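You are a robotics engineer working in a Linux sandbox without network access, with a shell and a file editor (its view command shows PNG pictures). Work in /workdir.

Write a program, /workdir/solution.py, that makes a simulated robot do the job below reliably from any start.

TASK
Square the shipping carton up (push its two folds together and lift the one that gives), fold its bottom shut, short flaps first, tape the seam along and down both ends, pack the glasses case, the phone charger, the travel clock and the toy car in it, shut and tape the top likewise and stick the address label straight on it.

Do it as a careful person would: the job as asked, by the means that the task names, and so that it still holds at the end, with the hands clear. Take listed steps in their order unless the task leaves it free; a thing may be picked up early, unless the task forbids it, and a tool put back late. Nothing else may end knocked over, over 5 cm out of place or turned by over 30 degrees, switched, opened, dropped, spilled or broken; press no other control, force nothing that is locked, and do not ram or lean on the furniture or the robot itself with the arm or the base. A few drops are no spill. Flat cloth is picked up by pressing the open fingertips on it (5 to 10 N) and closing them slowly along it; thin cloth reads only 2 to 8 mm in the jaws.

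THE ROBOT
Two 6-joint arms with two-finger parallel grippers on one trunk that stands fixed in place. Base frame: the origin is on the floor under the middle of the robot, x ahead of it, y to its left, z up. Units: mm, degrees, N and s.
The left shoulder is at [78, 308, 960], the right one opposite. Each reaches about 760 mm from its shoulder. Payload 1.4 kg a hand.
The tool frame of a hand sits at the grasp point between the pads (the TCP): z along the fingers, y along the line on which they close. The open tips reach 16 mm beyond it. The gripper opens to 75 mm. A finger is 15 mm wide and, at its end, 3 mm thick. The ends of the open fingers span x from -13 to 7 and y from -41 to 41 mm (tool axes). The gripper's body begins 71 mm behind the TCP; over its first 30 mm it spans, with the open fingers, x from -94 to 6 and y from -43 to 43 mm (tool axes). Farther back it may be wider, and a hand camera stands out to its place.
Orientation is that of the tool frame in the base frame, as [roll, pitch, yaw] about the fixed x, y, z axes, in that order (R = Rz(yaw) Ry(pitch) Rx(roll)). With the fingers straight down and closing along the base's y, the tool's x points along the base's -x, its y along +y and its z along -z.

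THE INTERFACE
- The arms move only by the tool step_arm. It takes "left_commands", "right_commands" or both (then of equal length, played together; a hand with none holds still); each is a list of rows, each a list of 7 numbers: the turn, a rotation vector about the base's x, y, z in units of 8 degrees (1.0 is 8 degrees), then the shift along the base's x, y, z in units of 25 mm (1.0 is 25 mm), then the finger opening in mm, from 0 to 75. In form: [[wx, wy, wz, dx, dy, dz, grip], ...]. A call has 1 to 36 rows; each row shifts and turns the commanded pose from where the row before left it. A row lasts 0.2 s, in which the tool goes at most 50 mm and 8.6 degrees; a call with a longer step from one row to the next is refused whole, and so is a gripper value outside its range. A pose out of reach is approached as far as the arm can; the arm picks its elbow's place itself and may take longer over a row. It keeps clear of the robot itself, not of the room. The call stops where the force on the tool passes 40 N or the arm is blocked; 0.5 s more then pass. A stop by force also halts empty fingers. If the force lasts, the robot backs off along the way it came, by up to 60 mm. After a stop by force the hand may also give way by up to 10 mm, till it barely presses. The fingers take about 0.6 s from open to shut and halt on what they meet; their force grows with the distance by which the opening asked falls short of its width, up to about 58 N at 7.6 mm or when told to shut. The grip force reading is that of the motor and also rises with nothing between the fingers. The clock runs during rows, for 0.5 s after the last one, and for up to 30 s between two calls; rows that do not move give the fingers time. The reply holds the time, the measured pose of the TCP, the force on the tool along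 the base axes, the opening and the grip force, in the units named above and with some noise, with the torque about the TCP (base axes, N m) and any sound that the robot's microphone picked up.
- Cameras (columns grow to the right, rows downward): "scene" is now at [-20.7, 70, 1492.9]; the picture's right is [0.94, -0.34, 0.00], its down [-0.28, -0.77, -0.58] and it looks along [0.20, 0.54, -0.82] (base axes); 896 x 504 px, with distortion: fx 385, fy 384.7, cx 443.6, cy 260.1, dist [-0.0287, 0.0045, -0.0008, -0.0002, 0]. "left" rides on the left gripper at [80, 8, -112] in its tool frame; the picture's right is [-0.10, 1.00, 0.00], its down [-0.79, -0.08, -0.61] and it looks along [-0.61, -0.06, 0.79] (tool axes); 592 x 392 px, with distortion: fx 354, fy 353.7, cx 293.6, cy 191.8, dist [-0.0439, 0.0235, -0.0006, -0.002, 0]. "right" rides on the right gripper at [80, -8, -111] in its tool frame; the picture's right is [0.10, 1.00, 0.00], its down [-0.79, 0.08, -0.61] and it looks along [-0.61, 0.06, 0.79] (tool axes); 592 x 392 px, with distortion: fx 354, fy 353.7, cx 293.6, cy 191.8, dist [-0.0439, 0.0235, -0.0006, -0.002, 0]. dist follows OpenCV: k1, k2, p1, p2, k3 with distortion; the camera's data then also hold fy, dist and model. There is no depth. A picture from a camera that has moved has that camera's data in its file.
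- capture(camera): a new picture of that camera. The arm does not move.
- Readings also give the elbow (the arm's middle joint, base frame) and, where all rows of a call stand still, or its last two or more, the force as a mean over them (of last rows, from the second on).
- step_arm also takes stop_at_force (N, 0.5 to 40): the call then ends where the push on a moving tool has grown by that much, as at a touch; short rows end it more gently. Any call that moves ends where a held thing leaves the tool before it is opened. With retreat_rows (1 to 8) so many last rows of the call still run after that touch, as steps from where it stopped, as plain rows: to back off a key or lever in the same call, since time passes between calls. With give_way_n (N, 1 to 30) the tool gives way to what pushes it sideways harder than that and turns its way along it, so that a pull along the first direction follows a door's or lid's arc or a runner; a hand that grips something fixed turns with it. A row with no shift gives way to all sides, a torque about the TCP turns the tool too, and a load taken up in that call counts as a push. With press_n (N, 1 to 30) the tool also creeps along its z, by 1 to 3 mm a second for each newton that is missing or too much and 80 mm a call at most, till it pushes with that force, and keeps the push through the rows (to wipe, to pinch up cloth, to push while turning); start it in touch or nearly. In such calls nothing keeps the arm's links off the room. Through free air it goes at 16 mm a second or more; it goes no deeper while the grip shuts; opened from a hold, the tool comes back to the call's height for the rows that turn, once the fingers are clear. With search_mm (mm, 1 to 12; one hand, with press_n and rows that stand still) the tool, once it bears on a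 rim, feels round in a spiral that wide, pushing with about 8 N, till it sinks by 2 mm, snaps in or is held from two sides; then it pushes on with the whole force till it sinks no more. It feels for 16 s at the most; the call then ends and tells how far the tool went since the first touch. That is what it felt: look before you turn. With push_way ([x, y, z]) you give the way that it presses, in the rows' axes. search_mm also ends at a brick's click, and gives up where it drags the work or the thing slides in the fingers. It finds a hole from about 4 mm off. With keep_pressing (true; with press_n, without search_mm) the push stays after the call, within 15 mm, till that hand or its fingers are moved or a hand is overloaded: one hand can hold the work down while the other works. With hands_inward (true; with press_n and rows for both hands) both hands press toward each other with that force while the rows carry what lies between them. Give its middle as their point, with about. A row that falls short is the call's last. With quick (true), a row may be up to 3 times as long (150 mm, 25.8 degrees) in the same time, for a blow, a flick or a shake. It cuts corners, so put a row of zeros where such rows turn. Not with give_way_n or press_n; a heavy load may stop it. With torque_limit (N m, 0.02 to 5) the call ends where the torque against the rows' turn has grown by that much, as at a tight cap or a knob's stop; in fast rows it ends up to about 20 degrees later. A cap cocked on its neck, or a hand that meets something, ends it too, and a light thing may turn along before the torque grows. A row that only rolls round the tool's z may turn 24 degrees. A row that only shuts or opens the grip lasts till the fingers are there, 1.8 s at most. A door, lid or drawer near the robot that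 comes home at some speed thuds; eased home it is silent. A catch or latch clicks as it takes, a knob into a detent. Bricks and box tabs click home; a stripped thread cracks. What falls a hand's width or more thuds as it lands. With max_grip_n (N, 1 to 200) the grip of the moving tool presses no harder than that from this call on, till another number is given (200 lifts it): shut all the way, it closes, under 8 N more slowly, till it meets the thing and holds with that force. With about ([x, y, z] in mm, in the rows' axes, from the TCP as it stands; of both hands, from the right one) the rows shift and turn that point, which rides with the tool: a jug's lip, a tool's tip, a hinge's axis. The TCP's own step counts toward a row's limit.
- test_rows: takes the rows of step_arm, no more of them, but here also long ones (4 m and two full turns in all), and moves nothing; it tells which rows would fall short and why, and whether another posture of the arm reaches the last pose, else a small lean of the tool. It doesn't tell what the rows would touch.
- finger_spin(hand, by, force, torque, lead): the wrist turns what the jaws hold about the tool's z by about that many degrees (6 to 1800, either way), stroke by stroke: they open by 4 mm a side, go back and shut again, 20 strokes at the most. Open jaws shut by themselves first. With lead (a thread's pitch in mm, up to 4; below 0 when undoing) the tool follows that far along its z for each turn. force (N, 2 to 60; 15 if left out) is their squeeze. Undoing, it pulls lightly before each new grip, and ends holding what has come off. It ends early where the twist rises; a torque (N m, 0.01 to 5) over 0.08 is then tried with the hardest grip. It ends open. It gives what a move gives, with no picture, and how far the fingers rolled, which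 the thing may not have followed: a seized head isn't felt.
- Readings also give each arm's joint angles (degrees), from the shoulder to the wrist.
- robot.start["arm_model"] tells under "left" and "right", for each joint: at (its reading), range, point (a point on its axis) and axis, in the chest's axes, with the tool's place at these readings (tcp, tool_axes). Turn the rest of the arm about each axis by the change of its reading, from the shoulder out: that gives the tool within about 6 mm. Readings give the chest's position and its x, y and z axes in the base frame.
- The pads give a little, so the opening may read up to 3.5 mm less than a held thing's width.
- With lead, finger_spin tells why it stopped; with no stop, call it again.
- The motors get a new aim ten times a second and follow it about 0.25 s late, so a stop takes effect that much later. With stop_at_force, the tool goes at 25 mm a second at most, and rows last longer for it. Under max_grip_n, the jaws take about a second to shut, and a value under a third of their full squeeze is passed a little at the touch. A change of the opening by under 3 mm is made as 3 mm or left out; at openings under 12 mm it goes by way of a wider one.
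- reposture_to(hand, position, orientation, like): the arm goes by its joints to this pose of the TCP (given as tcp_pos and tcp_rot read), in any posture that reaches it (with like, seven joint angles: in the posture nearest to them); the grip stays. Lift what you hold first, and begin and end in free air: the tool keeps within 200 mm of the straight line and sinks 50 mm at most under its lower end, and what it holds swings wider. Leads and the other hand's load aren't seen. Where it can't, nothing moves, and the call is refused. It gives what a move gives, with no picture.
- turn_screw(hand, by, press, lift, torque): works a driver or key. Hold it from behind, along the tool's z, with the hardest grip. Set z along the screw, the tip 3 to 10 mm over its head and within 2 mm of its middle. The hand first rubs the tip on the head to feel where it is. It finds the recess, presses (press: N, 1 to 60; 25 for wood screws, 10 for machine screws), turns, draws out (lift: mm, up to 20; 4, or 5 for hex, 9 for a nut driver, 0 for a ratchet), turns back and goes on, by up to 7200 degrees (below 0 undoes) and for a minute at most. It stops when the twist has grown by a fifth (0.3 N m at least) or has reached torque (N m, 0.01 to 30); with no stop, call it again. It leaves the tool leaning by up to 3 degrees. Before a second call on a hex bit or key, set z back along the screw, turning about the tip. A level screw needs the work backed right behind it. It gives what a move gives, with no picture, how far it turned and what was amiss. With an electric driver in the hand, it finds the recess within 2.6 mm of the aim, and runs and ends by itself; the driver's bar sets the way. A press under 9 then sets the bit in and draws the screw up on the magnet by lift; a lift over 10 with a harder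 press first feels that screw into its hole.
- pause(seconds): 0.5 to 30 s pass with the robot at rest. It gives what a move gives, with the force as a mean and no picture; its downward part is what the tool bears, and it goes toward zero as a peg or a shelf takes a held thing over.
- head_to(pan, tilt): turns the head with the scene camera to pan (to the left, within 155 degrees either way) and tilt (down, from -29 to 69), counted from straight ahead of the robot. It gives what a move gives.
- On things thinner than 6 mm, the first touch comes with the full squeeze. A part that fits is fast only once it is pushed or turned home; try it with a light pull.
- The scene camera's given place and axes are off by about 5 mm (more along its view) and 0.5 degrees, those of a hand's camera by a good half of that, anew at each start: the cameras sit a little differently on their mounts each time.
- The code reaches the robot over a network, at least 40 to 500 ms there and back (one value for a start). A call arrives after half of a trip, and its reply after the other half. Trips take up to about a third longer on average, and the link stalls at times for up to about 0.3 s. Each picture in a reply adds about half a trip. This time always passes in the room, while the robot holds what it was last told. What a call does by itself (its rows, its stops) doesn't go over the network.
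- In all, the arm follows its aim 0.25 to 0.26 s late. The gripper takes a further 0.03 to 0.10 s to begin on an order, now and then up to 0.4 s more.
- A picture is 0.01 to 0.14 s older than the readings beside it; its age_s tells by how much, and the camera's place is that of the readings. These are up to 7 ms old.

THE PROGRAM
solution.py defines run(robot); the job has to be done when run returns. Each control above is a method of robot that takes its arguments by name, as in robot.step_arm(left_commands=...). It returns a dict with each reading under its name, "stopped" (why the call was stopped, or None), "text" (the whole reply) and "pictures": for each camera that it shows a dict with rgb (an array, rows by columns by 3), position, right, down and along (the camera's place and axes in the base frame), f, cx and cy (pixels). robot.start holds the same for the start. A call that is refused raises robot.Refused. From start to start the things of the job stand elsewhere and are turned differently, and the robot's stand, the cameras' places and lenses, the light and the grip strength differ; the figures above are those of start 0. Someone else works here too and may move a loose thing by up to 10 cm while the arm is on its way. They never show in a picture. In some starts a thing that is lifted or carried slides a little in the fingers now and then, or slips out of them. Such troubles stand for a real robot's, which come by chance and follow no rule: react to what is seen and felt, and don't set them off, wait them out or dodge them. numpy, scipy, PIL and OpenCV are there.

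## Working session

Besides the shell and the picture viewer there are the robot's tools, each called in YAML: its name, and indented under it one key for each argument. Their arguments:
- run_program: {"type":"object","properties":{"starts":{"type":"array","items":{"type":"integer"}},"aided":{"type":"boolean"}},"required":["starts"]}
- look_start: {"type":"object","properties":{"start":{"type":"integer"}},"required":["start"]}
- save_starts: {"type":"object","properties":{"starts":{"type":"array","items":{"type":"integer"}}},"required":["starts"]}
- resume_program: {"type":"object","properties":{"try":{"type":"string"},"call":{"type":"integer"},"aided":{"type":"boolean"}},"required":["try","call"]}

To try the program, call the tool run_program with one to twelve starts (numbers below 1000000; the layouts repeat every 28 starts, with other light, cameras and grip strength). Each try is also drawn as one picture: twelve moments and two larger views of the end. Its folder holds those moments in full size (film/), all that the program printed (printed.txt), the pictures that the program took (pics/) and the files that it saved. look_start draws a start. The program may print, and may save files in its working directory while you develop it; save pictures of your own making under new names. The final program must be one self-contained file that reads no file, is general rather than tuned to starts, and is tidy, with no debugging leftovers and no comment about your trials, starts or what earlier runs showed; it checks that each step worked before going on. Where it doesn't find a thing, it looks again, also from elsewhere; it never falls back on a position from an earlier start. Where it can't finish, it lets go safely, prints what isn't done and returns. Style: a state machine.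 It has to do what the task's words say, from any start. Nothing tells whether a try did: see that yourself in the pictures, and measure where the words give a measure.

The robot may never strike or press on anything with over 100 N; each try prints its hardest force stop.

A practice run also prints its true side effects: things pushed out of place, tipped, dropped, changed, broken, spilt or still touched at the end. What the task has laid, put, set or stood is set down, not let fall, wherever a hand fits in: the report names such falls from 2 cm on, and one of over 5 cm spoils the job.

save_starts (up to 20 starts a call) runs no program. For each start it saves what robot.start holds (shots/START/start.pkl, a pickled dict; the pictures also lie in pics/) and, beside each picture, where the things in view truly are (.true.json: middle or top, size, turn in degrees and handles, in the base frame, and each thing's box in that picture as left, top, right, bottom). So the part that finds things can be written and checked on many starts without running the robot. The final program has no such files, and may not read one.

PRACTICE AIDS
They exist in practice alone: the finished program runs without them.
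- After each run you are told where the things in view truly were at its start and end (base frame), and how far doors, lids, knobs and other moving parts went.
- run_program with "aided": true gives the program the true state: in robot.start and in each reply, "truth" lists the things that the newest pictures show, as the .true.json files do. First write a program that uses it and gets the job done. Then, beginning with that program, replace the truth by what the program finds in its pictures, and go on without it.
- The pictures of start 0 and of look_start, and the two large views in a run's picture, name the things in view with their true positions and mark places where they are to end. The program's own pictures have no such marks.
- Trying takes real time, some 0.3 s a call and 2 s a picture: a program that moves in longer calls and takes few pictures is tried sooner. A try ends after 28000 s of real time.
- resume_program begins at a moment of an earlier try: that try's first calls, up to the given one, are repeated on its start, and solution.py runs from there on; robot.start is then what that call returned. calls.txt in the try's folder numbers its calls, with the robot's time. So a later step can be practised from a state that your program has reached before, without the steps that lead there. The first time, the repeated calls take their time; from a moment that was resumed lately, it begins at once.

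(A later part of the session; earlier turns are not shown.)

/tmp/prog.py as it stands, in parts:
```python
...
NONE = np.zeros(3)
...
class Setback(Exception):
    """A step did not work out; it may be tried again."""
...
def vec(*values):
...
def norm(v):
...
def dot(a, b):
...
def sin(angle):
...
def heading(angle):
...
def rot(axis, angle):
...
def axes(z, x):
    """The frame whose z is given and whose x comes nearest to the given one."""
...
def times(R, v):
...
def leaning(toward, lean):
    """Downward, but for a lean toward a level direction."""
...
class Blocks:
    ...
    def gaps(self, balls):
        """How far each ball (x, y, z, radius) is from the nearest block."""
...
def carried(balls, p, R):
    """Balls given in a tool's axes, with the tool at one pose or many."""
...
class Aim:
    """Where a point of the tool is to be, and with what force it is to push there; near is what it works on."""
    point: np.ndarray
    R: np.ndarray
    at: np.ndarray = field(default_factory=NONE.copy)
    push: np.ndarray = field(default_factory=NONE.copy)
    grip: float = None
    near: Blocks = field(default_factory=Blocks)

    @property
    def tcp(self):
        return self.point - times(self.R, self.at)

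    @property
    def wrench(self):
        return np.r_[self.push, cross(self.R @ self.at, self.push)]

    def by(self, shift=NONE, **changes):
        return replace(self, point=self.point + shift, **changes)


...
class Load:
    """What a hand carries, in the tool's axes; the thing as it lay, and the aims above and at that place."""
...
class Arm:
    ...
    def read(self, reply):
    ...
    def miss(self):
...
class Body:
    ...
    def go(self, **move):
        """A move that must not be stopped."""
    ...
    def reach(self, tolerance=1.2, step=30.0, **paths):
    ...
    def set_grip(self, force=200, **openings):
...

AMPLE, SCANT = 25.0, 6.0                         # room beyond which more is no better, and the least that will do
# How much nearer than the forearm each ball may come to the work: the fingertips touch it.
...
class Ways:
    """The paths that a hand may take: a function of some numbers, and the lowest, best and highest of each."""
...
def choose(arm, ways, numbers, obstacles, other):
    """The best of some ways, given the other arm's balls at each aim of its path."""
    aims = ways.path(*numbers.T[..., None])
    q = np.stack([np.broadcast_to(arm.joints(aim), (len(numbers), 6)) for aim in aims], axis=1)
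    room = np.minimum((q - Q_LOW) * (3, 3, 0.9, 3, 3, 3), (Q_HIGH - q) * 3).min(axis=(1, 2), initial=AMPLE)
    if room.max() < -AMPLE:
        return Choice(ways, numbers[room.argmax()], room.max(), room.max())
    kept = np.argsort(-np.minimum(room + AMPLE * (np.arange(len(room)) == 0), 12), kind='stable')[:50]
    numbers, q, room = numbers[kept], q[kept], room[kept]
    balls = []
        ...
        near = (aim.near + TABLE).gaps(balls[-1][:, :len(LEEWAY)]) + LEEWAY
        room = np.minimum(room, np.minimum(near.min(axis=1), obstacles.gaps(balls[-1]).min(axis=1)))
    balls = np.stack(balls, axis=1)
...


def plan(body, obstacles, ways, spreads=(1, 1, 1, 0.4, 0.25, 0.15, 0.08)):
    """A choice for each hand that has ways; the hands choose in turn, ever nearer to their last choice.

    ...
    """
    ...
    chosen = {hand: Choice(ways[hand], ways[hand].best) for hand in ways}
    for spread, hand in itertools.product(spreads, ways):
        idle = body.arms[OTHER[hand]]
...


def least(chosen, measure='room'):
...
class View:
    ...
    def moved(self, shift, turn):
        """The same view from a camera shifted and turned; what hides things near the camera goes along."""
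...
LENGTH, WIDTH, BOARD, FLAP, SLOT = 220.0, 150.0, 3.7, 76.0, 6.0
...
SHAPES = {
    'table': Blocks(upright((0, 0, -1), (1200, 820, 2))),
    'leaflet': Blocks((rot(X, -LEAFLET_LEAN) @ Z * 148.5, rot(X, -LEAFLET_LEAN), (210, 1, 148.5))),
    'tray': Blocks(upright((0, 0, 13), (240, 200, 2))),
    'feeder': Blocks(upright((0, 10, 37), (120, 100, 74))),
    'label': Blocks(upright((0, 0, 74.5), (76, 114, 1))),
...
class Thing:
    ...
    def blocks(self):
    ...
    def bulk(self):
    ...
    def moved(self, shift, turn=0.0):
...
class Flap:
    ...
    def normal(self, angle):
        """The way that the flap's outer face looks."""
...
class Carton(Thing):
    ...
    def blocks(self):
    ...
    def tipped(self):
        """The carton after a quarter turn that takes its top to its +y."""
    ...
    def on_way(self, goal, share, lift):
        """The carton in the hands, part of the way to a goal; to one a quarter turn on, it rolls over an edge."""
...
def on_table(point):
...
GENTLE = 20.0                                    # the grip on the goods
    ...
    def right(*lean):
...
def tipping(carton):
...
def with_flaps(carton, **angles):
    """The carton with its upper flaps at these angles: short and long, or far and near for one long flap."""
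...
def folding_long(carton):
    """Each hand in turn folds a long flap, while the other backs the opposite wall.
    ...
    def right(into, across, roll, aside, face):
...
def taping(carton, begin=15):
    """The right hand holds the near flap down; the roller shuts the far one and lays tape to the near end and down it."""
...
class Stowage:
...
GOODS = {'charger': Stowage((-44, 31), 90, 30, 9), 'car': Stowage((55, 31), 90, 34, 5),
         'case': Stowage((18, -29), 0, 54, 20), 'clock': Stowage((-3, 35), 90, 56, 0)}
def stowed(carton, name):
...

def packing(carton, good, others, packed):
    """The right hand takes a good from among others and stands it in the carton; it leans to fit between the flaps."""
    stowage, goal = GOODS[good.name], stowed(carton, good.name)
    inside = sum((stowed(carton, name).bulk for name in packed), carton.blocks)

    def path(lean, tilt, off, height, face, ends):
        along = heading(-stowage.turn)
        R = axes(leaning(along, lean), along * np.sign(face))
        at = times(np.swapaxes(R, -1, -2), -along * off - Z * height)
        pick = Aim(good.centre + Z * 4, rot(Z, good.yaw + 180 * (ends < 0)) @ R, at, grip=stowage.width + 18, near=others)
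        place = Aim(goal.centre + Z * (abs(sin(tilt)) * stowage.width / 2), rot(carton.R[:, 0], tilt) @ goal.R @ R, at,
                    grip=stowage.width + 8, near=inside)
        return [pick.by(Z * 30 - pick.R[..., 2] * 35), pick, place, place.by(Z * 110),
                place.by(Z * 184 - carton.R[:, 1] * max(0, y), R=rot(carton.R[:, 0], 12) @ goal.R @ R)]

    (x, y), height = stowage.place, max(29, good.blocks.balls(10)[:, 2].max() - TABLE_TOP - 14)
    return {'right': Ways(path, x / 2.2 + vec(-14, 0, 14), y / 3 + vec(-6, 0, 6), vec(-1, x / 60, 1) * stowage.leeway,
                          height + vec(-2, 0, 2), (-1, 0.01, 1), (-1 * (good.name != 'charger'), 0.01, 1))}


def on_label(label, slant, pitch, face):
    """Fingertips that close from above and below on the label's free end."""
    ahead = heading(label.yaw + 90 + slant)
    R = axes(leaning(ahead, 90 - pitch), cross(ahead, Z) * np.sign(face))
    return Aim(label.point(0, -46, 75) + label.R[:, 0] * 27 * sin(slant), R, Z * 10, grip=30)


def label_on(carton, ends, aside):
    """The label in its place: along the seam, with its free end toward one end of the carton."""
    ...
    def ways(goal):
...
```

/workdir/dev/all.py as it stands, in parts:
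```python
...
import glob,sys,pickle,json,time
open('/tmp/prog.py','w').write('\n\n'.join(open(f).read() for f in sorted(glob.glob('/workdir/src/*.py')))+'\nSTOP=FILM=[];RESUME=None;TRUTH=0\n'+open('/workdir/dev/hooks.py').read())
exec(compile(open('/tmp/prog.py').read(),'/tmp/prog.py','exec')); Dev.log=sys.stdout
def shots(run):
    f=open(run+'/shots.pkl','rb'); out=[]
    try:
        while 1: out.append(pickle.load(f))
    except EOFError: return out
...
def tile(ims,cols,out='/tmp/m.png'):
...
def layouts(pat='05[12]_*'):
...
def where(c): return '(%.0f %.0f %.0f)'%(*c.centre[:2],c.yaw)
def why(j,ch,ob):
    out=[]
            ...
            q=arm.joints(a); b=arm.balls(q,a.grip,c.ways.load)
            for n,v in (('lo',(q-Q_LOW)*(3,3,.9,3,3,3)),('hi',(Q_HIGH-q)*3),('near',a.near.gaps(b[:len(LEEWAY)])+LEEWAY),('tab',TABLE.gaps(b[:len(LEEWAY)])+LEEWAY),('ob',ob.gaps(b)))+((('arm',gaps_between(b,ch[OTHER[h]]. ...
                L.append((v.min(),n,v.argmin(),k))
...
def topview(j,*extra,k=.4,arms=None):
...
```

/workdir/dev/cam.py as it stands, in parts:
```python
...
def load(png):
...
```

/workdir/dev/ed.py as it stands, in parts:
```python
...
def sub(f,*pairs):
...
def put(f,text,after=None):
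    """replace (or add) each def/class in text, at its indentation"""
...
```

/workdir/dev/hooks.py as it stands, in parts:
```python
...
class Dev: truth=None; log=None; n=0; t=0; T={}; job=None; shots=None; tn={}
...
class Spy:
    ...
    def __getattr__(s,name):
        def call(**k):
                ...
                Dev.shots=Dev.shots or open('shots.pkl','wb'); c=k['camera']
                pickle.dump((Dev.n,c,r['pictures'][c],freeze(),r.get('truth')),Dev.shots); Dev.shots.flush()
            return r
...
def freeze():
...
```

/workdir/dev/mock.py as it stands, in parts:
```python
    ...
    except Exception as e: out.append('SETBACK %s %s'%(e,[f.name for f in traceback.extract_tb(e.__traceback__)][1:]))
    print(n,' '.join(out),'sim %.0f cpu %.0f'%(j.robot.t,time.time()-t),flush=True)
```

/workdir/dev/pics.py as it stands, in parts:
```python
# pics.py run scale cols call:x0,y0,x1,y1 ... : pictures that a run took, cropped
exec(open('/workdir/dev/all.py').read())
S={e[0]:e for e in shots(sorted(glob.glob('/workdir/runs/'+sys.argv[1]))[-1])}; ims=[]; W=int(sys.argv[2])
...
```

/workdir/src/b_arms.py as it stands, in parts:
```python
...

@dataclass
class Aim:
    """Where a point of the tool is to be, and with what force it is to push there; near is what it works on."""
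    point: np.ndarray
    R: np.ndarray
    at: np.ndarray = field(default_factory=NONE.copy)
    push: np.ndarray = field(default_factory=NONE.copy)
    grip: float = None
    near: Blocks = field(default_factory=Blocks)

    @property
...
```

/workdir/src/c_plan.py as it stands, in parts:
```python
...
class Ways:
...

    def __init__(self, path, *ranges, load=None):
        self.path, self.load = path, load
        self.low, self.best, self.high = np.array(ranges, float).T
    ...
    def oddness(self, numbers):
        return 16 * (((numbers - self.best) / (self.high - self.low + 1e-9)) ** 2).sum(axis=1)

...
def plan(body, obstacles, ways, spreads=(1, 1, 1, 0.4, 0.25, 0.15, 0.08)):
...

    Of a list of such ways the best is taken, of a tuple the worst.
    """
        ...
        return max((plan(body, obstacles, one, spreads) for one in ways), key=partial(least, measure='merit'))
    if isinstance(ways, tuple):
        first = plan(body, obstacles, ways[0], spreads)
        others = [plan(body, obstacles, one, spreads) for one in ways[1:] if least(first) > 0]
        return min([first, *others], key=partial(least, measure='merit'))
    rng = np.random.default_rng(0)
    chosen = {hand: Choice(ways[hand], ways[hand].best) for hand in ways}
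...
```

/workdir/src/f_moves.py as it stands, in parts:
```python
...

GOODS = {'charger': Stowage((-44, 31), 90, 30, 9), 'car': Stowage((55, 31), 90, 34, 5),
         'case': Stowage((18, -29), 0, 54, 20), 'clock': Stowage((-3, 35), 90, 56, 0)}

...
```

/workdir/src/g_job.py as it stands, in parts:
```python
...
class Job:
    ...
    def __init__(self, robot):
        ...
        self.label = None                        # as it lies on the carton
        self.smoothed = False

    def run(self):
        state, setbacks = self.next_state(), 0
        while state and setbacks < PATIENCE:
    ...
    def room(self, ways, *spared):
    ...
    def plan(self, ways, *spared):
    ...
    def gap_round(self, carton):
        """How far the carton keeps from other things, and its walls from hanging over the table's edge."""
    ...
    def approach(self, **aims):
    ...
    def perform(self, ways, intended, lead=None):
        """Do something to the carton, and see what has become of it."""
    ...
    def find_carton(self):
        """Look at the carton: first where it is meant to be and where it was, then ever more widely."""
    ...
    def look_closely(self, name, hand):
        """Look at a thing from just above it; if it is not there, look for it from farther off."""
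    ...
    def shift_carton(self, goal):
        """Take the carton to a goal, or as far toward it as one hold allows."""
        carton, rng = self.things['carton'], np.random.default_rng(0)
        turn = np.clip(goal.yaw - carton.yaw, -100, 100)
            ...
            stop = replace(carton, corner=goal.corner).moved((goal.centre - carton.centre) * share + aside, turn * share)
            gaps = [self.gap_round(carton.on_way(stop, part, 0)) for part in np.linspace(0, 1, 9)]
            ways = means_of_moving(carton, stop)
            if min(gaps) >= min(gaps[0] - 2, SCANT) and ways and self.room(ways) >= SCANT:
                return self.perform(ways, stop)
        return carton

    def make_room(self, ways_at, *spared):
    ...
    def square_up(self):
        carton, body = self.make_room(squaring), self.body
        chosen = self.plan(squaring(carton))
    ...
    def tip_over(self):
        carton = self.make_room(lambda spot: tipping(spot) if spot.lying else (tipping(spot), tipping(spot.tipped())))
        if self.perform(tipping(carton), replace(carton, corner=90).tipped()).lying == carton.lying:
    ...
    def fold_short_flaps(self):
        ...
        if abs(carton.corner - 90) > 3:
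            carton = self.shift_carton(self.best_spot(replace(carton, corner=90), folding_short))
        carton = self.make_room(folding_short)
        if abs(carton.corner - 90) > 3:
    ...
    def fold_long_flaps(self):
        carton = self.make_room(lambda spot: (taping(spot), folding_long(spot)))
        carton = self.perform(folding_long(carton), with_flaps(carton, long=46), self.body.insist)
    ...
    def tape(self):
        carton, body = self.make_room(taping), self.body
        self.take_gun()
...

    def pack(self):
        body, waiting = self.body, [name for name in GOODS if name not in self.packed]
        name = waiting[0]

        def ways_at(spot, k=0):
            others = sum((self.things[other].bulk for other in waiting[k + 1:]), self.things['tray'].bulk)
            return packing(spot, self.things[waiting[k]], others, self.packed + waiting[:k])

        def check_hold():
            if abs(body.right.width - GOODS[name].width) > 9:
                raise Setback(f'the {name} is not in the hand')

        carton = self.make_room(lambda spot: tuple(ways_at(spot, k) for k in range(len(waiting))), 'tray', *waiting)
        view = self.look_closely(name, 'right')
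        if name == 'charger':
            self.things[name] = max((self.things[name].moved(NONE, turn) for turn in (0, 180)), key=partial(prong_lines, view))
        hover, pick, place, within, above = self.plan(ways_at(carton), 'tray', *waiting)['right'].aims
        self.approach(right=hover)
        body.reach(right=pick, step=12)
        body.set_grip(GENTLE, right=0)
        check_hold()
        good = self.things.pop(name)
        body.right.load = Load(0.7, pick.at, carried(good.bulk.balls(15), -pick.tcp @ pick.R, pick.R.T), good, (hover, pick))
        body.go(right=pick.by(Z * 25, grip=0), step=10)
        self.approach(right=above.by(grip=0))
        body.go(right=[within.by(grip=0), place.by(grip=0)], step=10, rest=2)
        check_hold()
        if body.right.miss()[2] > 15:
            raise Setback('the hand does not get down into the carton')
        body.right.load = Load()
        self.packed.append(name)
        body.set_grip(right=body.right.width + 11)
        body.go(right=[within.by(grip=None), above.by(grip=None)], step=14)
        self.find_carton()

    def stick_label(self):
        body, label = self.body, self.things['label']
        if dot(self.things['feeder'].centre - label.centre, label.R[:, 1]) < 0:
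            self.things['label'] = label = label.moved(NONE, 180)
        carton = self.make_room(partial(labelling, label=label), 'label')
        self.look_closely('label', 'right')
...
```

View /tmp/m.png

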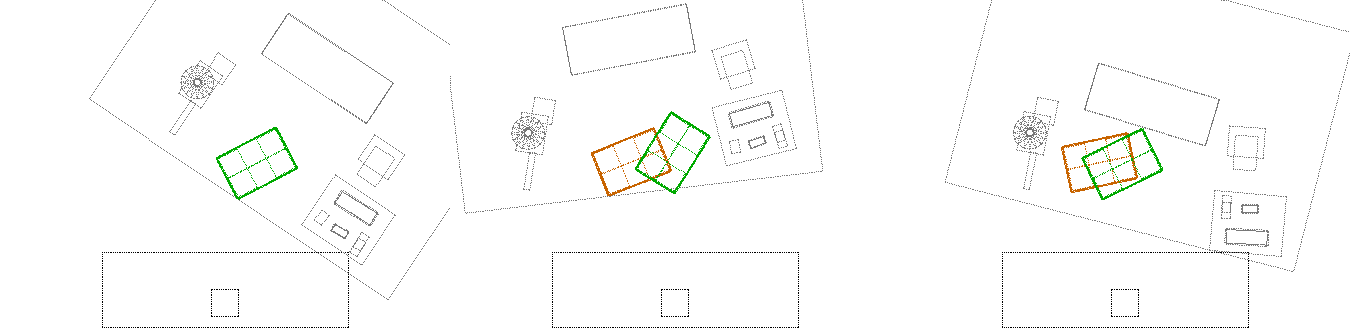

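```bash
cd /workdir && cat > /tmp/e.py <<'E'
exec(open('/workdir/dev/ed.py').read())
put('g_job','''
    def gaps_round(self, carton, places):
        """At each place (x, y, yaw), how far the carton keeps from other things and from hanging over the table's edge."""
        table, obstacles = self.things['table'], self.obstacles('carton')
        outline = np.unique((replace(carton, centre=NONE, yaw=0).blocks.balls(45) / 5).round() * 5, axis=0)
        leeway = SHAPES['table'].half[0, 1] + 45 + FLAP * carton.lying
        spots = (carried(outline, on_table(place), rot(Z, place[2])) for place in places)
        return (min(obstacles.gaps(balls).min(), leeway + dot(balls[:, :3] - table.centre, table.R[:, 1]).min())
                for balls in spots)

    def best_spot(self, carton, ways_at, *spared):
        """Where the carton leaves the hands most room for a step; it stays where it is if that will do."""
        obstacles, rng = self.obstacles('carton', *spared), np.random.default_rng(self.setbacks)

        def rated(places, count):
            free = ((gap, place) for gap, place in zip(self.gaps_round(carton, places), places) if gap > SCANT)
            return [(min(gap + 6, merit(carton.at(place))) - norm((place - carton.place) / (60, 60, 25)) - 3, place)
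                    for gap, place in itertools.islice(free, count)]

        def merit(spot):
            return least(plan(self.body, obstacles, ways_at(spot), (1, 0.5, 0.2)), 'merit')

        spots = rated(rng.uniform((340, -200, -140), (600, 280, 0), (3000, 3)), 45) + [(merit(carton), carton.place)]
        for spread in (40, 25, 15, 8):
            spots = sorted(spots, key=lambda spot: -spot[0])[:spread // 8]
            centres = rng.choice([place for _, place in spots], 200)
            spots += rated(rng.normal(centres, (spread, spread, spread / 3)), 14)
        return carton.at(max(spots, key=lambda spot: spot[0])[1])

    def make_room(self, ways_at, *spared):
        """Shift the carton, if need be, to where the hands have room for a step; tell where it is then."""
        carton = self.things['carton']
        if self.room(ways_at(carton), *spared) >= ENOUGH:
            return carton
        goal = self.best_spot(carton, ways_at, *spared)
        wanted = np.clip(self.room(ways_at(goal), *spared) - 3, SCANT, ENOUGH - 1)
        for _ in range(5):
            if self.room(ways_at(carton), *spared) >= wanted or norm((goal.place - carton.place) * (1, 1, 2)) < 3:
                break
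            carton = self.shift_carton(goal)
        return carton
''',after='plan')
import re
f='/workdir/src/g_job.py'; s=open(f).read()
s=re.sub(r"    def gap_round\(self, carton\):.*?(?=    def )","",s,flags=re.S); open(f,'w').write(s)
sub('g_job',"gaps = [self.gap_round(carton.on_way(stop, part, 0)) for part in np.linspace(0, 1, 9)]","gaps = list(self.gaps_round(carton, np.linspace(carton.place, stop.place, 9)))",
'''                return self.perform(ways, stop)
        return carton
''','''                return self.perform(ways, stop)
        raise Setback('the hands cannot shift the carton')
''',"        self.smoothed = False\n\n","        self.smoothed = False\n        self.setbacks = 0\n\n","carton, rng = self.things['carton'], np.random.default_rng(0)","carton, rng = self.things['carton'], np.random.default_rng(self.setbacks)")
sub('c_plan',"AMPLE, SCANT = 25.0, 6.0                         # room beyond which more is no better, and the least that will do","AMPLE, ENOUGH, SCANT = 25.0, 12.0, 6.0           # room: more is no better, it is not worth making more, it barely does",
"obstacles.gaps(balls[-1]).min(axis=1)","(obstacles.gaps(balls[-1]) + 5 * (balls[-1][..., 3] < 18)).min(axis=1)")
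put('e_things','''
    @property
    def place(self):
        return vec(*self.centre[:2], self.yaw)

    def at(self, place):
        return replace(self, centre=on_table(place), yaw=place[2])
''',after='bulk')
put('f_moves','''
def packing(carton, good, others, packed):
    """The right hand takes a good from among others and stands it in the carton.

    It leans to fit between the flaps, so the good may come down on one edge first.
    """
    stowage, goal = GOODS[good.name], stowed(carton, good.name)
    inside = sum((stowed(carton, name).bulk for name in packed), carton.blocks)
    along, across = heading(-stowage.turn), heading(90 - stowage.turn)
    outline = SHAPES[good.name].balls(10)[:, :3]
    half_length, height = (outline @ along).max(), max(29, outline[:, 2].max() - 14)

    def path(face, ends, lean, tilt, pitch, pick_tilt, off, higher):
        R = axes(leaning(along, lean - pitch), along * face)
        at = times(np.swapaxes(R, -1, -2), -along * off - Z * (height + higher))
        pick = Aim(good.centre + Z * 4, rot(Z, good.yaw + ends) @ R, at)
        pick = Aim(pick.tcp, rot(Z, good.yaw + ends) @ rot(along, pick_tilt) @ R, grip=stowage.width + 18, near=others)
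        R = goal.R @ rot(across, -pitch) @ R
        rise = abs(sin(tilt)) * stowage.width / 2 + abs(sin(pitch)) * half_length
        place = Aim(goal.centre + Z * rise, rot(carton.R[:, 0], tilt) @ R, at, grip=stowage.width + 8, near=inside)
        return [pick.by(Z * 20 - pick.R[..., 2] * 35), pick, place, place.by(Z * 110),
                place.by(Z * 184 - carton.R[:, 1] * max(0, y), R=rot(carton.R[:, 0], 12) @ R)]

    (x, y), slope = stowage.place, min(650 / half_length, 500 / height)
    return [{'right': Ways(partial(path, face, ends), x / 2.2 + vec(-16, 0, 16), y / 3 + vec(-6, 0, 6), (-slope, 0, slope),
                           (-10, 0, 10), vec(-1, x / 60, 1) * stowage.leeway, (-2, 0, 2))}
            for face in (1, -1) for ends in (0, 180)[:1 + (good.name != 'charger')]]
''')
put('g_job','''
    def pack(self):
        body = self.body
        name, *waiting = (name for name in GOODS if name not in self.packed)

        def ways_at(spot):
            others = sum((self.things[other].bulk for other in waiting), self.things['tray'].bulk)
            return packing(spot, self.things[name], others, self.packed)

        def check_hold():
            if abs(body.right.width - GOODS[name].width) > 9:
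                raise Setback(f'the {name} is not in the hand')

        view = self.look_closely(name, 'right')
        if name == 'charger':
            self.things[name] = max((self.things[name].moved(NONE, turn) for turn in (0, 180)), key=partial(prong_lines, view))
        carton = self.make_room(ways_at, 'tray', name, *waiting)
        hover, pick, place, within, above = self.plan(ways_at(carton), 'tray', name, *waiting)['right'].aims
        self.approach(right=hover)
        self.eyes.view('right')
        body.reach(right=pick, step=12)
        body.set_grip(GENTLE, right=0)
        check_hold()
        good = self.things.pop(name)
        body.right.load = Load(0.7, place.at, carried(good.bulk.balls(15), -pick.tcp @ pick.R, pick.R.T), good, (hover, pick))
        body.go(right=pick.by(Z * 25, grip=0), step=10)
        self.approach(right=above.by(grip=0))
        self.eyes.view('right')
        body.go(right=[within.by(grip=0), place.by(grip=0)], step=10, rest=2)
        check_hold()
        if body.right.miss()[2] > 15:
            raise Setback('the hand does not get down into the carton')
        body.right.load = Load()
        self.packed.append(name)
        body.set_grip(right=body.right.width + 11)
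        body.go(right=[within.by(grip=None), above.by(grip=None)], step=14)
        self.find_carton()
''')
E
python /tmp/e.py && sed -i "s/('ob',ob.gaps(b))/('ob',ob.gaps(b)+5*(b[:,3]<18))/" dev/all.py && cat > dev/pk.py <<'E'
exec(open('/workdir/dev/all.py').read())
for s,j in layouts():
    if sys.argv[1]!='all' and str(s) not in sys.argv[1].split(','): continue
    c=replace(j.things['carton'],lying=False,corner=90,lower=(90,)*4); t=time.time()
    for k,name in enumerate(GOODS):
        waiting=list(GOODS)[k+1:]
        def ways_at(spot): return packing(spot, j.things[name], sum((j.things[o].bulk for o in waiting), j.things['tray'].bulk), list(GOODS)[:k])
        ob=j.obstacles('carton','tray',*GOODS); m=''
        if least(plan(j.body,ob,ways_at(c)))<12: c=j.best_spot(c,ways_at,'tray',*GOODS); m=where(c)
        ch=plan(j.body,ob,ways_at(c)); print(s if k==0 else '',name[:3]+m,why(j,ch,ob) if least(ch)<11 else '%.0f'%least(ch),end=' ')
    print('cpu %.0f'%(time.time()-t),flush=True)
E
(python dev/pk.py 1,2,3,4,5,6,7 > /tmp/m1.txt 2>&1 & python dev/pk.py 8,9,10,11,12,13,27 > /tmp/m2.txt 2>&1; wait; cat /tmp/m1.txt /tmp/m2.txt)
```

```text
1 cha 20  car(487 -146 -124) r[  9  11 -16  -1   5   0] 8:near27@2 9:ob27@1 11:hi3@4  cas(484 -206 -26) 19  clo 13 cpu 16
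2 cha(475 41 -99) 22  car(515 -4 -20) 24  cas(472 -54 8) 19  clo(480 20 -29) 19 cpu 18
3 cha 22  car(464 38 -31) 24  cas(396 -7 6) 20  clo 17 cpu 14
4 cha(364 109 -67) 22  car(419 107 -11) 23  cas(419 107 -11) r[19 -7 -6 10 -8  0] 0:lo2@1 1:near30@2  clo(406 62 -48) 22 cpu 16
5 cha(515 -17 -83) 16  car(484 8 -34) 23  cas(445 -39 -1) 20  clo 13 cpu 20
6 cha 22  car(527 -58 -44) 24  cas(497 -126 -29) 17  clo 17 cpu 18
7 cha(440 85 -76) r[ -4  11 -17  -4  -7   0] -9:lo2@3 -9:hi5@4 -8:near27@2  car(464 72 -6) 24  cas(442 29 4) 17  clo(434 25 6) r[11 11 -9 -3  0  0] 6:near27@2 6:lo2@4 10:hi3@4 cpu 13
8 cha(451 78 -70) r[-13  13 -17  -3  -4  -1] 10:near27@2 11:ob15@1 16:lo2@4  car(474 35 -23) 21  cas(424 -19 1) 19  clo 16 cpu 19
9 cha(396 96 -78) 22  car(400 92 -7) 24  cas(355 52 13) 19  clo 15 cpu 17
10 cha 21  car(464 38 -31) 24  cas(433 -44 -3) 19  clo 16 cpu 17
11 cha(463 54 -92) 23  car(480 -3 -3) 24  cas 14  clo(480 20 -29) 21 cpu 11
12 cha 22  car(462 34 -37) 22  cas(421 -32 4) 20  clo 16 cpu 16
13 cha(441 34 -74) 17  car(450 33 -41) 20  cas(379 9 -83) 12  clo 23 cpu 23
27 cha 20  car(514 -74 -44) 23  cas(488 -125 -11) 20  clo 13 cpu 19
```

```bash
cd /workdir && grep -v ">>" runs/069_start27/log.txt | cut -c1-200 | grep -E "plan|seen|set_|pack" | head -70
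```

```text
== pack 449 t 0 cpu 0.4
  plan l 25/24 [  5 -31   0   0   0] r 25/24 [ 8  0  0 -3  0]
  seen 478 (470 -25 -46.5) S c90 [0 0 0 0] -> (468 -26 -45.9) S c90 [0 0 0 0] 0.91 err [105. 107.   1.] -179.9 
  plan r 25/25 [ -1   2 233 224]
  plan r 16/13 [-28  14  -4  29   0   0]
484 pack r 1,0,0 p0 w48  C=418,-79,792/134/90
486 set_ r 0,0,-1 p0 w30  C=418,-79,792/134/90 charger=399,-361,758/164/0
488 pack r 2,-1,1 p0 w30  C=418,-79,792/134/90 charger=401,-362,785/164/0
494 pack r 2,0,2 p0 w30 rw=89 C=418,-79,792/134/90 charger=458,32,879/44/14
496 pack r 1,3,3 p0 w30 rw=89 C=418,-79,792/134/90 charger=457,35,770/44/14
498 set_ r 0,2,0 p0 w41 rw=89 C=418,-79,792/134/90 charger=458,37,761/45/0
500 pack r 0,2,-2 p0 w41 rw=89 C=418,-79,792/134/90 charger=456,35,761/46/0
502 pack r 1,2,1 p0 w41 rw=89 C=418,-79,792/134/90
  seen 505 (468 -26 -45.9) S c90 [0 0 0 0] -> (468 -26 -45.8) S c90 [0 0 0 0] 0.91 err [105. 107.   1.] -179.8 
== pack 505 t 870.9 cpu 18.6
  plan r 25/25 [  0   0 180 230]
  plan r 17/11 [33 11  0 29  0  0]
511 pack r -1,-1,1 p0 w52 rw=89 C=418,-79,792/134/90
514 set_ r -1,1,-1 p0 w29 rw=89 C=418,-79,792/134/90 car=250,-324,763/172/0
516 pack r 3,1,2 p0 w29 rw=89 C=418,-79,792/134/90 car=254,-325,791/172/1
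521 pack r -3,-1,-2 p0 w29  C=418,-79,792/134/90 car=524,-44,877/45/10
523 pack r -2,0,1 p0 w29 rw=89 C=418,-79,792/134/90 car=524,-43,770/45/11
525 set_ r -5,-2,-4 p0 w40 rw=89 C=418,-79,792/134/90 car=524,-42,764/46/5
527 pack r -3,-1,-6 p0 w40  C=418,-79,792/134/90 car=523,-43,764/45/5
529 pack r -3,0,-6 p0 w40 rw=89 C=418,-79,792/134/90
  seen 532 (468 -26 -45.8) S c90 [0 0 0 0] -> (468 -26 -45.9) S c90 [0 0 0 0] 0.91 err [105. 107.   1.] -179.9 
== pack 532 t 925.5 cpu 28.5
  plan l 25/24 [ 26 -26   0   0   1] r 25/25 [ 3  1  0 -1  0]
  seen 560 (455 -119 -15.6) S c90 [0 0 0 0] -> (457 -119 -15.2) S c90 [0 0 0 0] 0.87 err [ 36. 148.   1.] -180.2 
  plan r 25/25 [  0   0 180 230]
  plan r 18/16 [ 11 -10   1  28   0   0]
565 pack r -4,2,0 p0 w72 rw=89 C=442,-192,792/165/90
571 set_ r -3,1,0 p0 w54 rw=89 C=442,-192,792/165/90
573 pack r -1,0,0 p0 w54 rw=89 C=442,-192,792/165/90 case=308,-433,786/170/0
577 pack r 0,0,2 p0 w54 rw=89 C=442,-192,792/165/90 case=478,-148,881/166/10
579 pack r 0,1,3 p0 w54 rw=89 C=442,-192,792/165/90 case=477,-147,772/166/10
581 set_ r 0,1,1 p0 w65 rw=89 C=442,-192,792/165/90 case=476,-150,765/166/0 car=517,-102,764/73/5
583 pack r 1,2,-1 p0 w65 rw=89 C=442,-192,792/165/90
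585 pack r 2,0,1 p0 w65 rw=89 C=442,-192,792/165/90
  seen 588 (457 -119 -15.2) S c90 [0 0 0 0] -> (457 -119 -15.3) S c90 [0 0 0 0] 0.87 err [ 36. 147.   1.] -180.3 
== pack 588 t 1012.3 cpu 38.9
  plan r 25/25 [  0   0 180 230]
  plan r 18/16 [ 0 13  0 45 -1  0]
593 pack r -2,2,-1 p0 w75 rw=89 C=442,-192,792/165/90
597 set_ r 1,-1,2 p0 w56 rw=89 C=442,-192,792/165/90
599 pack r 2,-1,2 p0 w56 rw=89 C=442,-192,792/165/90 clock=328,-342,797/173/0
605 pack r 0,1,4 p0 w56 rw=89 C=442,-192,792/165/90 clock=462,-88,892/75/13
607 pack r 0,0,8 p0 w56 rw=89 C=442,-192,792/165/90 clock=461,-89,787/75/13
609 set_ r 0,3,9 p0 w67 rw=89 C=442,-192,792/165/90 case=476,-152,765/166/0 clock=463,-81,772/75/0
611 pack r -2,2,1 p0 w67 rw=89 C=442,-192,792/165/90
613 pack r 0,0,3 p0 w67 rw=89 C=442,-192,792/165/90
  seen 616 (457 -119 -15.3) S c90 [0 0 0 0] -> (457 -119 -15.4) S c90 [0 0 0 0] 0.83 err [ 36. 147.   1.] -180.4 
```

```bash
cd /workdir && cat > /tmp/e.py <<'E'
exec(open('/workdir/dev/ed.py').read())
put('g_job','''
    def best_spot(self, carton, steps, *spared):
        """Where the carton leaves the hands most room for the first of some steps, and if possible for the rest."""
        obstacles, rng = self.obstacles('carton', *spared), np.random.default_rng(self.setbacks)

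        def merit(spot, gap=AMPLE):
            merits = (least(plan(self.body, obstacles, ways_at(spot), (1, 0.5, 0.2)), 'merit') for ways_at in steps)
            first = min(next(merits), gap + 6, 20)
            later = [np.clip(one, -12, 16) for one in merits] if first > 0 else [-12] * len(steps[1:])
            return first + 0.3 * sum(later)

        def rated(places, count):
            free = ((gap, place) for gap, place in zip(self.gaps_round(carton, places), places) if gap > SCANT)
            return [(merit(carton.at(place), gap) - norm((place - carton.place) / (60, 60, 25)) - 3, place)
                    for gap, place in itertools.islice(free, count)]

        spots = rated(rng.uniform((340, -200, -140), (600, 280, 10), (3000, 3)), 45) + [(merit(carton), carton.place)]
        for spread in (40, 25, 15, 8):
            spots = sorted(spots, key=lambda spot: -spot[0])[:spread // 8]
            centres = rng.choice([place for _, place in spots], 200)
            spots += rated(rng.normal(centres, (spread, spread, spread / 3)), 14)
        return carton.at(max(spots, key=lambda spot: spot[0])[1])

    def make_room(self, steps, *spared):
        """Shift the carton, if need be, to where the hands have room for the next steps; tell where it is then."""
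        def room(spot):
            return self.room(steps[0](spot), *spared)

        carton = self.things['carton']
        if room(carton) < ENOUGH:
            goal = self.best_spot(carton, steps, *spared)
            wanted = np.clip(room(goal) - 3, SCANT, ENOUGH - 1)
            for _ in range(5):
                if room(carton) >= wanted or norm((goal.place - carton.place) * (1, 1, 2)) < 3:
                    break
                carton = self.shift_carton(goal)
        return carton
''')
sub('g_job',"self.make_room(squaring)","self.make_room([squaring])","self.make_room(lambda spot: tipping(spot) if spot.lying else (tipping(spot), tipping(spot.tipped())))",
"self.make_room([tipping, lambda spot: (folding_short if spot.lying else tipping)(spot.tipped())])",
"replace(carton, corner=90), folding_short))","replace(carton, corner=90), [folding_short]))","self.make_room(folding_short)","self.make_room([folding_short, lambda spot: folding_long(with_flaps(spot, short=84)), taping])",
"self.make_room(lambda spot: (taping(spot), folding_long(spot)))","self.make_room([folding_long, taping])","self.make_room(taping)","self.make_room([taping])","self.make_room(partial(labelling, label=label), 'label')","self.make_room([partial(labelling, label=label)], 'label')",
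'''        name, *waiting = (name for name in GOODS if name not in self.packed)

        def ways_at(spot):
            others = sum((self.things[other].bulk for other in waiting), self.things['tray'].bulk)
            return packing(spot, self.things[name], others, self.packed)
''','''        waiting = [name for name in GOODS if name not in self.packed]
        name = waiting[0]

        def ways_at(spot, k=0):
            others = sum((self.things[other].bulk for other in waiting[k + 1:]), self.things['tray'].bulk)
            return packing(spot, self.things[waiting[k]], others, self.packed + waiting[:k])
''',"self.make_room(ways_at, 'tray', name, *waiting)","self.make_room([partial(ways_at, k=k) for k in range(len(waiting))], 'tray', *waiting)","'tray', name, *waiting)['right']","'tray', *waiting)['right']")
sub('c_plan','''    if isinstance(ways, tuple):
        first = plan(body, obstacles, ways[0], spreads)
        others = [plan(body, obstacles, one, spreads) for one in ways[1:] if least(first) > 0]
        return min([first, *others], key=partial(least, measure='merit'))
''','',"Of a list of such ways the best is taken, of a tuple the worst.","Of a list of such ways the best is taken.",
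"def __init__(self, path, *ranges, load=None):\n        self.path, self.load = path, load","def __init__(self, path, *ranges, load=None, fuss=16):\n        self.path, self.load, self.fuss = path, load, fuss","return 16 * (((","return self.fuss * (((")
sub('f_moves',"(-10, 0, 10), vec(-1, x / 60, 1) * stowage.leeway, (-2, 0, 2))}","(-20, 0, 20), vec(-1, x / 60, 1) * stowage.leeway, (-2, 0, 2), fuss=20)}")
sub('/workdir/dev/pk.py',"def ways_at(spot): return packing(spot, j.things[name], sum((j.things[o].bulk for o in waiting), j.things['tray'].bulk), list(GOODS)[:k])","def ways_at(spot,k=k): return packing(spot, j.things[list(GOODS)[k]], sum((j.things[o].bulk for o in list(GOODS)[k+1:]), j.things['tray'].bulk), list(GOODS)[:k])",
"j.best_spot(c,ways_at,","j.best_spot(c,[partial(ways_at,k=i) for i in range(k,4)],","else '%.0f'%least(ch)","else '%.0f %d,%d'%(least(ch),*ch['right'].numbers[2:4])")
E
python /tmp/e.py; (python dev/pk.py 1,2,3,4,5,6,7 > /tmp/m1.txt 2>&1 & python dev/pk.py 8,9,10,11,12,13,27 > /tmp/m2.txt 2>&1; wait; cat /tmp/m1.txt /tmp/m2.txt)
```

```text
1 cha 20 -10,12  car(458 -75 -35) 13 1,-5  cas 14 3,0  clo 20 9,-5 cpu 17
2 cha(424 -19 -85) 23 1,3  car(470 47 -24) 24 4,4  cas(464 -60 5) 20 -4,10  clo(473 35 -24) 17 3,-3 cpu 38
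3 cha 22 -3,4  car(402 -11 -6) 25 0,7  cas 18 -3,-5  clo 19 -1,-3 cpu 14
4 cha(394 58 -54) 22 -6,5  car 17 8,-5  cas(394 58 -54) r[  4  -5   5 -16   2   0] 10:near13@2 14:hi3@3 16:lo2@1  clo 22 6,3 cpu 26
5 cha(433 -85 -87) 17 -10,-1  car(455 -125 -22) 23 13,-3  cas 18 1,4  clo 21 0,4 cpu 37
6 cha 22 -3,4  car(492 -81 -40) 22 0,2  cas 14 -3,3  clo 23 0,-3 cpu 19
7 cha(417 141 -72) r[ -5  16 -17 -17   3  -1] -25:lo2@4 -13:hi5@4 -2:near27@2  car(441 36 6) 24 5,-5  cas 16 -1,-1  clo(433 34 5) r[12  9 -7  7  0  0] 4:near27@2 5:lo2@4 10:hi3@4 cpu 10
8 cha(399 52 -60) r[-15  13 -17  -4  -8   0] 10:near27@2 13:ob30@1  car(418 15 -31) 20 -1,0  cas 13 4,0  clo 22 6,-2 cpu 36
9 cha(366 83 -50) 22 -6,5  car 16 11,-2  cas(346 27 11) 19 1,3  clo 19 -2,1 cpu 30
10 cha 22 -5,3  car(477 -58 -38) 25 3,7  cas 14 -5,2  clo 23 0,-3 cpu 21
11 cha(440 3 -76) 24 2,6  car(482 26 -27) 24 6,6  cas(482 26 -27) r[ 9 -4  1  4  6  0] 7:near30@2 12:hi3@3 14:lo5@4  clo 19 0,3 cpu 36
12 cha 22 -1,1  car(442 -80 -19) 25 8,10  cas 17 -2,0  clo 21 0,0 cpu 18
13 cha(358 -21 -74) 14 -4,1  car(373 -88 -18) 21 17,1  cas 15 -1,-16  clo 23 -2,1 cpu 44
27 cha 20 -6,-2  car(523 -92 -40) 23 6,-4  cas(427 -149 1) 19 2,-8  clo 19 -2,1 cpu 37
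```

```bash
cd /workdir && cat > /tmp/e.py <<'E'
exec(open('/workdir/dev/ed.py').read())
sub('c_plan',"def plan(body, obstacles, ways, spreads=(1, 1, 1, 0.4, 0.25, 0.15, 0.08)):","def plan(body, obstacles, ways, rounds=10):","plan(body, obstacles, one, spreads)","plan(body, obstacles, one, rounds)","itertools.product(spreads, ways)","itertools.product((1, 0.5, 0.2, 1, 0.5, 0.3, 0.2, 0.15, 0.1, 0.06)[:rounds], ways)")
sub('g_job',"ways_at(spot), (1, 0.5, 0.2))","ways_at(spot), 3)")
E
python /tmp/e.py; cat > /tmp/a.py <<'E'
exec(open('/workdir/dev/all.py').read())
for s,j in layouts():
    if s!=7: continue
    c=replace(j.things['carton'],lying=False,corner=90,lower=(90,)*4); ob=j.obstacles('carton','tray',*GOODS)
    def ways_at(spot,k=0): return packing(spot, j.things[list(GOODS)[k]], sum((j.things[o].bulk for o in list(GOODS)[k+1:]), j.things['tray'].bulk), list(GOODS)[:k])
    print([(n,where(j.things[n])) for n in GOODS])
    for p in ((450,60,-85),(430,70,-80),(440,100,-85)):
        print(p,list(j.gaps_round(c,[vec(*p)])))
        for w in ways_at(c.at(vec(*p))): print(why(j,plan(j.body,ob,w),ob))
    for p in ((450,60,0),(430,70,-20),(440,50,-10)):
        print(p,list(j.gaps_round(c,[vec(*p)])))
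        for w in ways_at(c.at(vec(*p)),3): print(why(j,plan(j.body,ob,w),ob))
    tile([topview(j,c)],1)
E
python /tmp/a.py
```

```text
[('charger', '(610 -239 96)'), ('car', '(587 -87 103)'), ('case', '(507 -178 102)'), ('clock', '(600 -164 105)')]
(450, 60, -85) [np.float64(5.47137451171875)]
r[-16   9  17  19   3   1] -141:hi5@1 -136:lo2@0 -3:near14@2
r[ -5  16 -17 -17   3  -1] -28:hi5@4 -21:lo2@0 -2:near27@2
(430, 70, -80) [np.float64(22.71258544921875)]
r[-16   9  17  19   3   1] -141:hi5@1 -136:lo2@0 -3:near14@2
r[ -6  10 -17  -5  -5   0] -20:hi5@4 -20:lo2@0 -5:near27@2
(440, 100, -85) [np.float64(46.60015869140625)]
r[-16   9  17  19   3   1] -141:hi5@1 -136:lo2@0
r[ -6  16 -17  15   9   2] -37:hi5@4 -35:lo2@0 8:near27@2
(450, 60, 0) [np.float64(20.940225968357083)]
r[-16  15   6  19   0   1] -146:hi5@1 -98:lo2@0 2:near27@2
r[ 2 10 11 19  0  1] -51:lo5@4 12:near22@2 19:hi3@0
r[15 11 -1 -2  0  0] -11:lo2@4 -6:near27@2 4:hi3@4
r[ 13   6  -9 -19   0  -1] -146:hi5@1 -97:lo2@0 3:near27@2
(430, 70, -20) [np.float64(-12.134147265585398)]
r[-16  15   6  19   0   1] -146:hi5@1 -98:lo2@0 2:near27@2
r[-6 12 11  3  0  0] 1:lo2@0 1:hi3@4 17:near13@2
r[12 13 -5  6  0  0] 1:lo2@4 1:near27@2 3:hi3@4
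r[ 13   6  -9 -19   0  -1] -146:hi5@1 -97:lo2@0 3:near27@2
(440, 50, -10) [np.float64(0.8955395316270369)]
r[-16  15   6  19   0   1] -146:hi5@1 -98:lo2@0 2:near27@2
r[-3 15  9 16  0 -1] -25:lo2@0 14:hi3@4 20:near15@2
r[12 12 -5  0  0  0] 1:near27@2 2:lo2@4 7:hi3@4
r[ 13   6  -9 -19   0  -1] -146:hi5@1 -97:lo2@0 3:near27@2
```

View /tmp/m.png

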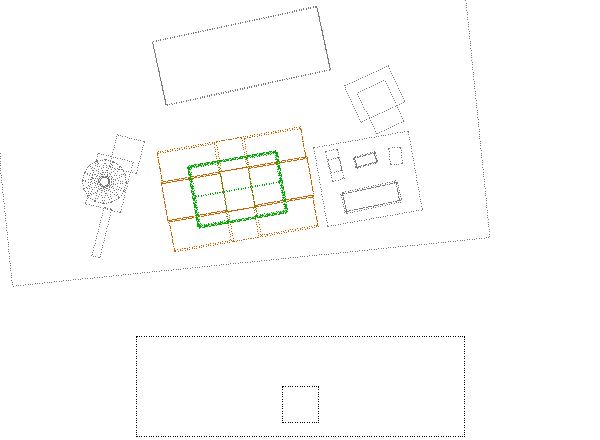

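```bash
cd /workdir && cat > /tmp/e.py <<'E'
exec(open('/workdir/dev/ed.py').read())
put('f_moves','''
@dataclass
class Stowage:
    """How a good is packed."""
    place: tuple                                 # in the carton
    turn: float                                  # against the carton
    width: float                                 # in the jaws
    leeway: float                                # how far off its middle they may hold it
    slope: float                                 # how steeply it may come down without toppling
''')
sub('f_moves','''GOODS = {'charger': Stowage((-44, 31), 90, 30, 9), 'car': Stowage((55, 31), 90, 34, 5),
         'case': Stowage((18, -29), 0, 54, 20), 'clock': Stowage((-3, 35), 90, 56, 0)}''','''GOODS = {'charger': Stowage((-39, 31), 90, 30, 9, 36), 'car': Stowage((60, 31), 90, 32, 5, 20),
         'case': Stowage((22, -29), 0, 54, 20, 10), 'clock': Stowage((2, 35), 90, 56, 0, 16)}''',
"    (x, y), slope = stowage.place, min(650 / half_length, 500 / height)\n","    (x, y), slope = stowage.place, stowage.slope\n")
E
python /tmp/e.py; (python dev/pk.py 1,2,3,4,5,6,7 > /tmp/m1.txt 2>&1 & python dev/pk.py 8,9,10,11,12,13,27 > /tmp/m2.txt 2>&1; wait; cat /tmp/m1.txt /tmp/m2.txt)
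```

```text
1 cha 20 -11,4  car(535 -129 -44) r[24 16  0 -4  4  0] 10:near27@2 13:ob27@1 13:lo5@4  cas 13 -2,1  clo 20 -7,3 cpu 14
2 cha(471 -31 -79) 20 -7,0  car(493 5 -27) 25 5,5  cas(493 5 -27) r[14 -5  4  9  0  0] 7:near14@2 11:lo5@4  clo 15 4,4 cpu 36
3 cha 21 0,2  car(405 -33 -10) 25 10,7  cas 18 2,-3  clo 24 -1,0 cpu 18
4 cha(395 70 -52) 20 -7,0  car 15 13,0  cas(378 67 -65) r[  8  -5   5 -17   4   0] 11:near13@2 13:lo2@1 14:hi3@3  clo 22 -6,-7 cpu 25
5 cha(433 -70 -77) 20 -23,1  car 13 12,-1  cas(437 -116 -12) 20 2,4  clo 23 -2,0 cpu 34
6 cha 20 -3,0  car(490 -125 -30) 25 6,6  cas 18 5,0  clo 21 -2,-6 cpu 18
7 cha(425 59 -70) 21 -31,2  car(456 75 -22) 24 3,-3  cas(445 26 12) 19 0,2  clo(432 30 6) r[ 14  11 -10  -8   0   0] 8:lo2@4 8:near27@2 19:hi3@4 cpu 23
8 cha(425 18 -39) 20 -26,0  car 18 8,4  cas(424 11 -8) 18 2,-3  clo 17 -4,1 cpu 31
9 cha(372 67 -38) 20 -16,0  car 22 15,1  cas(371 52 -3) 17 3,3  clo 20 -4,1 cpu 30
10 cha 21 0,1  car(445 -77 -22) 25 6,6  cas 17 -1,0  clo 24 -1,0 cpu 19
11 cha(469 -26 -81) 20 -7,0  car(473 35 -24) 25 10,6  cas(462 -40 0) 19 0,8  clo(470 47 -24) 19 2,5 cpu 39
12 cha 20 -7,3  car(447 -91 -20) 25 13,5  cas 18 2,-3  clo 23 -2,0 cpu 19
13 cha(402 -9 -75) 22 -19,2  car(414 -25 -19) 21 19,-1  cas 14 0,-13  clo 24 -2,1 cpu 45
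27 cha 20 -19,0  car(479 -82 -22) 25 10,-5  cas 18 2,-2  clo 19 -3,-1 cpu 23
```

```bash
cd /workdir && python dev/build.py STOP=pack && (timeout 560 python dev/mock.py 4,7 > /tmp/m1.txt 2>&1 & timeout 560 python dev/mock.py 9,8 > /tmp/m2.txt 2>&1; wait; cat /tmp/m1.txt /tmp/m2.txt)
```

```text
4 |su >(444 218 -57) 25 7 |to 23 |fsf >(404 84 -52) 25 22 |flf 25 |t 25 22 22 25 |t >(492 145 -30) 25 >(492 145 -30) 25 25 22 22 25 |to >(476 173 -64) 25 25 |to 25 sim 456 cpu 111
  NOWAY [ -5. -30.  80.  50.  90.   0.] 104@15 [ 67.  24. 141. -56. 144.  28.] 14@0 [-11.  32. 105.  27.  21. -58.] [ -5. -30.  80.  50.  90.  -0.]
  NOWAY [ 50.  -3. 163. -40. 137.  37.] 14@1 [ -5. -30.  80.  50.  90.   0.] 137@38 [ 50.  -3. 163. -40. 137.  37.] [ 12.  39. 108. -23.  21. -20.]
  NOWAY [ 50.  -3. 163. -40. 137.  37.] 14@1 [ -5. -30.  80.  50.  90.   0.] 137@38 [ 50.  -3. 163. -40. 137.  37.] [ -5. -30.  80.  50.  90.  -0.]
7 |su >(467 179 -56) 25 16 |to 25 |fsf 12 |flf 19 |t >(479 139 -46) 14 25 25 25 22 |t >(474 89 -53) 25 >(474 89 -53) 25 25 25 25 22 |to >(488 91 -69) 25 25 |to 25 sim 469 cpu 77
9 |su >(438 157 -50) 25 >(438 157 -50) 25 13 |to 22 |fsf 16 |flf 25 |t >(435 153 -42) 14 25 25 25 25 |t >(465 100 -53) 20 >(465 100 -53) 25 25 25 25 21 |to >(479 110 -68) 25 25 |to 25 sim 464 cpu 79
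  NOWAY [ 41. -15. 159.  -8. 140.  57.] 9@15 [ -5. -30.  80.  50.  90.   0.] 137@38 [ 41. -15. 159.  -8. 140.  57.] [ 22.  63.  74. -34.  14. -10.]
  NOWAY [ 41. -15. 159.  -8. 140.  57.] 9@15 [ -5. -30.  80.  50.  90.   0.] 137@38 [ 41. -15. 159.  -8. 140.  57.] [ -5. -30.  80.  50.  90.  -0.]
  NOWAY [ -5. -30.  80.  50.  90.   0.] 112@13 [ 76.  48.  91. -17. 156.  40.] 14@0 [-22.  33.  91.  64.  38. -75.] [ -5. -30.  80.  50.  90.  -0.]
8 |su 17 |to 21 |fsf 22 |flf >(476 201 -36) 23 25 |t 25 25 25 22 |t >(452 102 -53) 24 >(452 102 -53) 25 25 25 25 21 |to >(455 79 -73) 25 25 |to 24 sim 449 cpu 97
```

```bash
cd /workdir && df -h /workdir | tail -1; free -g | head -2; du -sh runs; ls runs/069_start27/pics | head; ls runs/069_start27/pics | wc -l; ls runs/054_start2/pics | wc -l; ls runs/054_start2/pics | tail -3; du -sh runs/054_start2/pics runs/054_start2/shots.pkl; python - <<'E'
exec(open('/workdir/dev/all.py').read())
print([(e[0],e[1]) for e in shots('/workdir/runs/069_start27')][:6])
E
```

```text
/dev/vda        252G  4.0G   78G   5% /
               total        used        free      shared  buff/cache   available
Mem:               3           0           3           0           0           3
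2.5G	runs
508_scene.json
508_scene.png
515_scene.json
515_scene.png
517_scene.json
517_scene.png
519_scene.json
519_scene.png
521_scene.json
521_scene.png
130
288
476_scene.png
479_scene.json
479_scene.png
75M	runs/054_start2/pics
187M	runs/054_start2/shots.pkl
[(456, 'scene'), (458, 'scene'), (460, 'scene'), (462, 'scene'), (464, 'scene'), (466, 'scene')]
```

```bash
cd /workdir && cat > /tmp/e.py <<'E'
exec(open('/workdir/dev/ed.py').read())
sub('/workdir/dev/hooks.py',"pickle.dump((Dev.n,c,r['pictures'][c],freeze(),r.get('truth')),Dev.shots)","pickle.dump((Dev.n,c,dict(r['pictures'][c],rgb=cv2.imencode('.png',np.asarray(r['pictures'][c]['rgb'],np.uint8))[1]),freeze(),r.get('truth'),[f.name for f in traceback.extract_stack()[-9:-2]],Dev.state),Dev.shots)")
sub('/workdir/dev/all.py',"        while 1: out.append(pickle.load(f))","        while 1: e=list(pickle.load(f)); e[2]=Pic(e[2]); out.append(e)","def shots(run):","""class Pic(dict):
    def __getitem__(s,k): v=dict.__getitem__(s,k); return cv2.imdecode(v,1) if k=='rgb' and v.ndim<3 else v
def shots(run):""")
E
python /tmp/e.py; python dev/build.py STRICT=3 && timeout 300 python dev/mock.py 6
```

```text
6 |su 17 |to 18 |fsf 22 |flf >(514 11 -36) 25 25 |t 25 25 25 25 |t >(525 -15 -60) 13 >(525 -15 -60) 25 25 25 25 22 |to >(519 7 -67) 25 25 |to 25 |p 25 >(497 -101 -49) 25 18 |p 25 25 |p 25 14 |p 25 24 |fsf 18 |flf 23 |t 25 25 25 25 |t >(568 -122 -64) 24 >(568 -122 -64) 25 25 25 25 25 |sl 25 20 |sl 25 sim 975 cpu 132
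```

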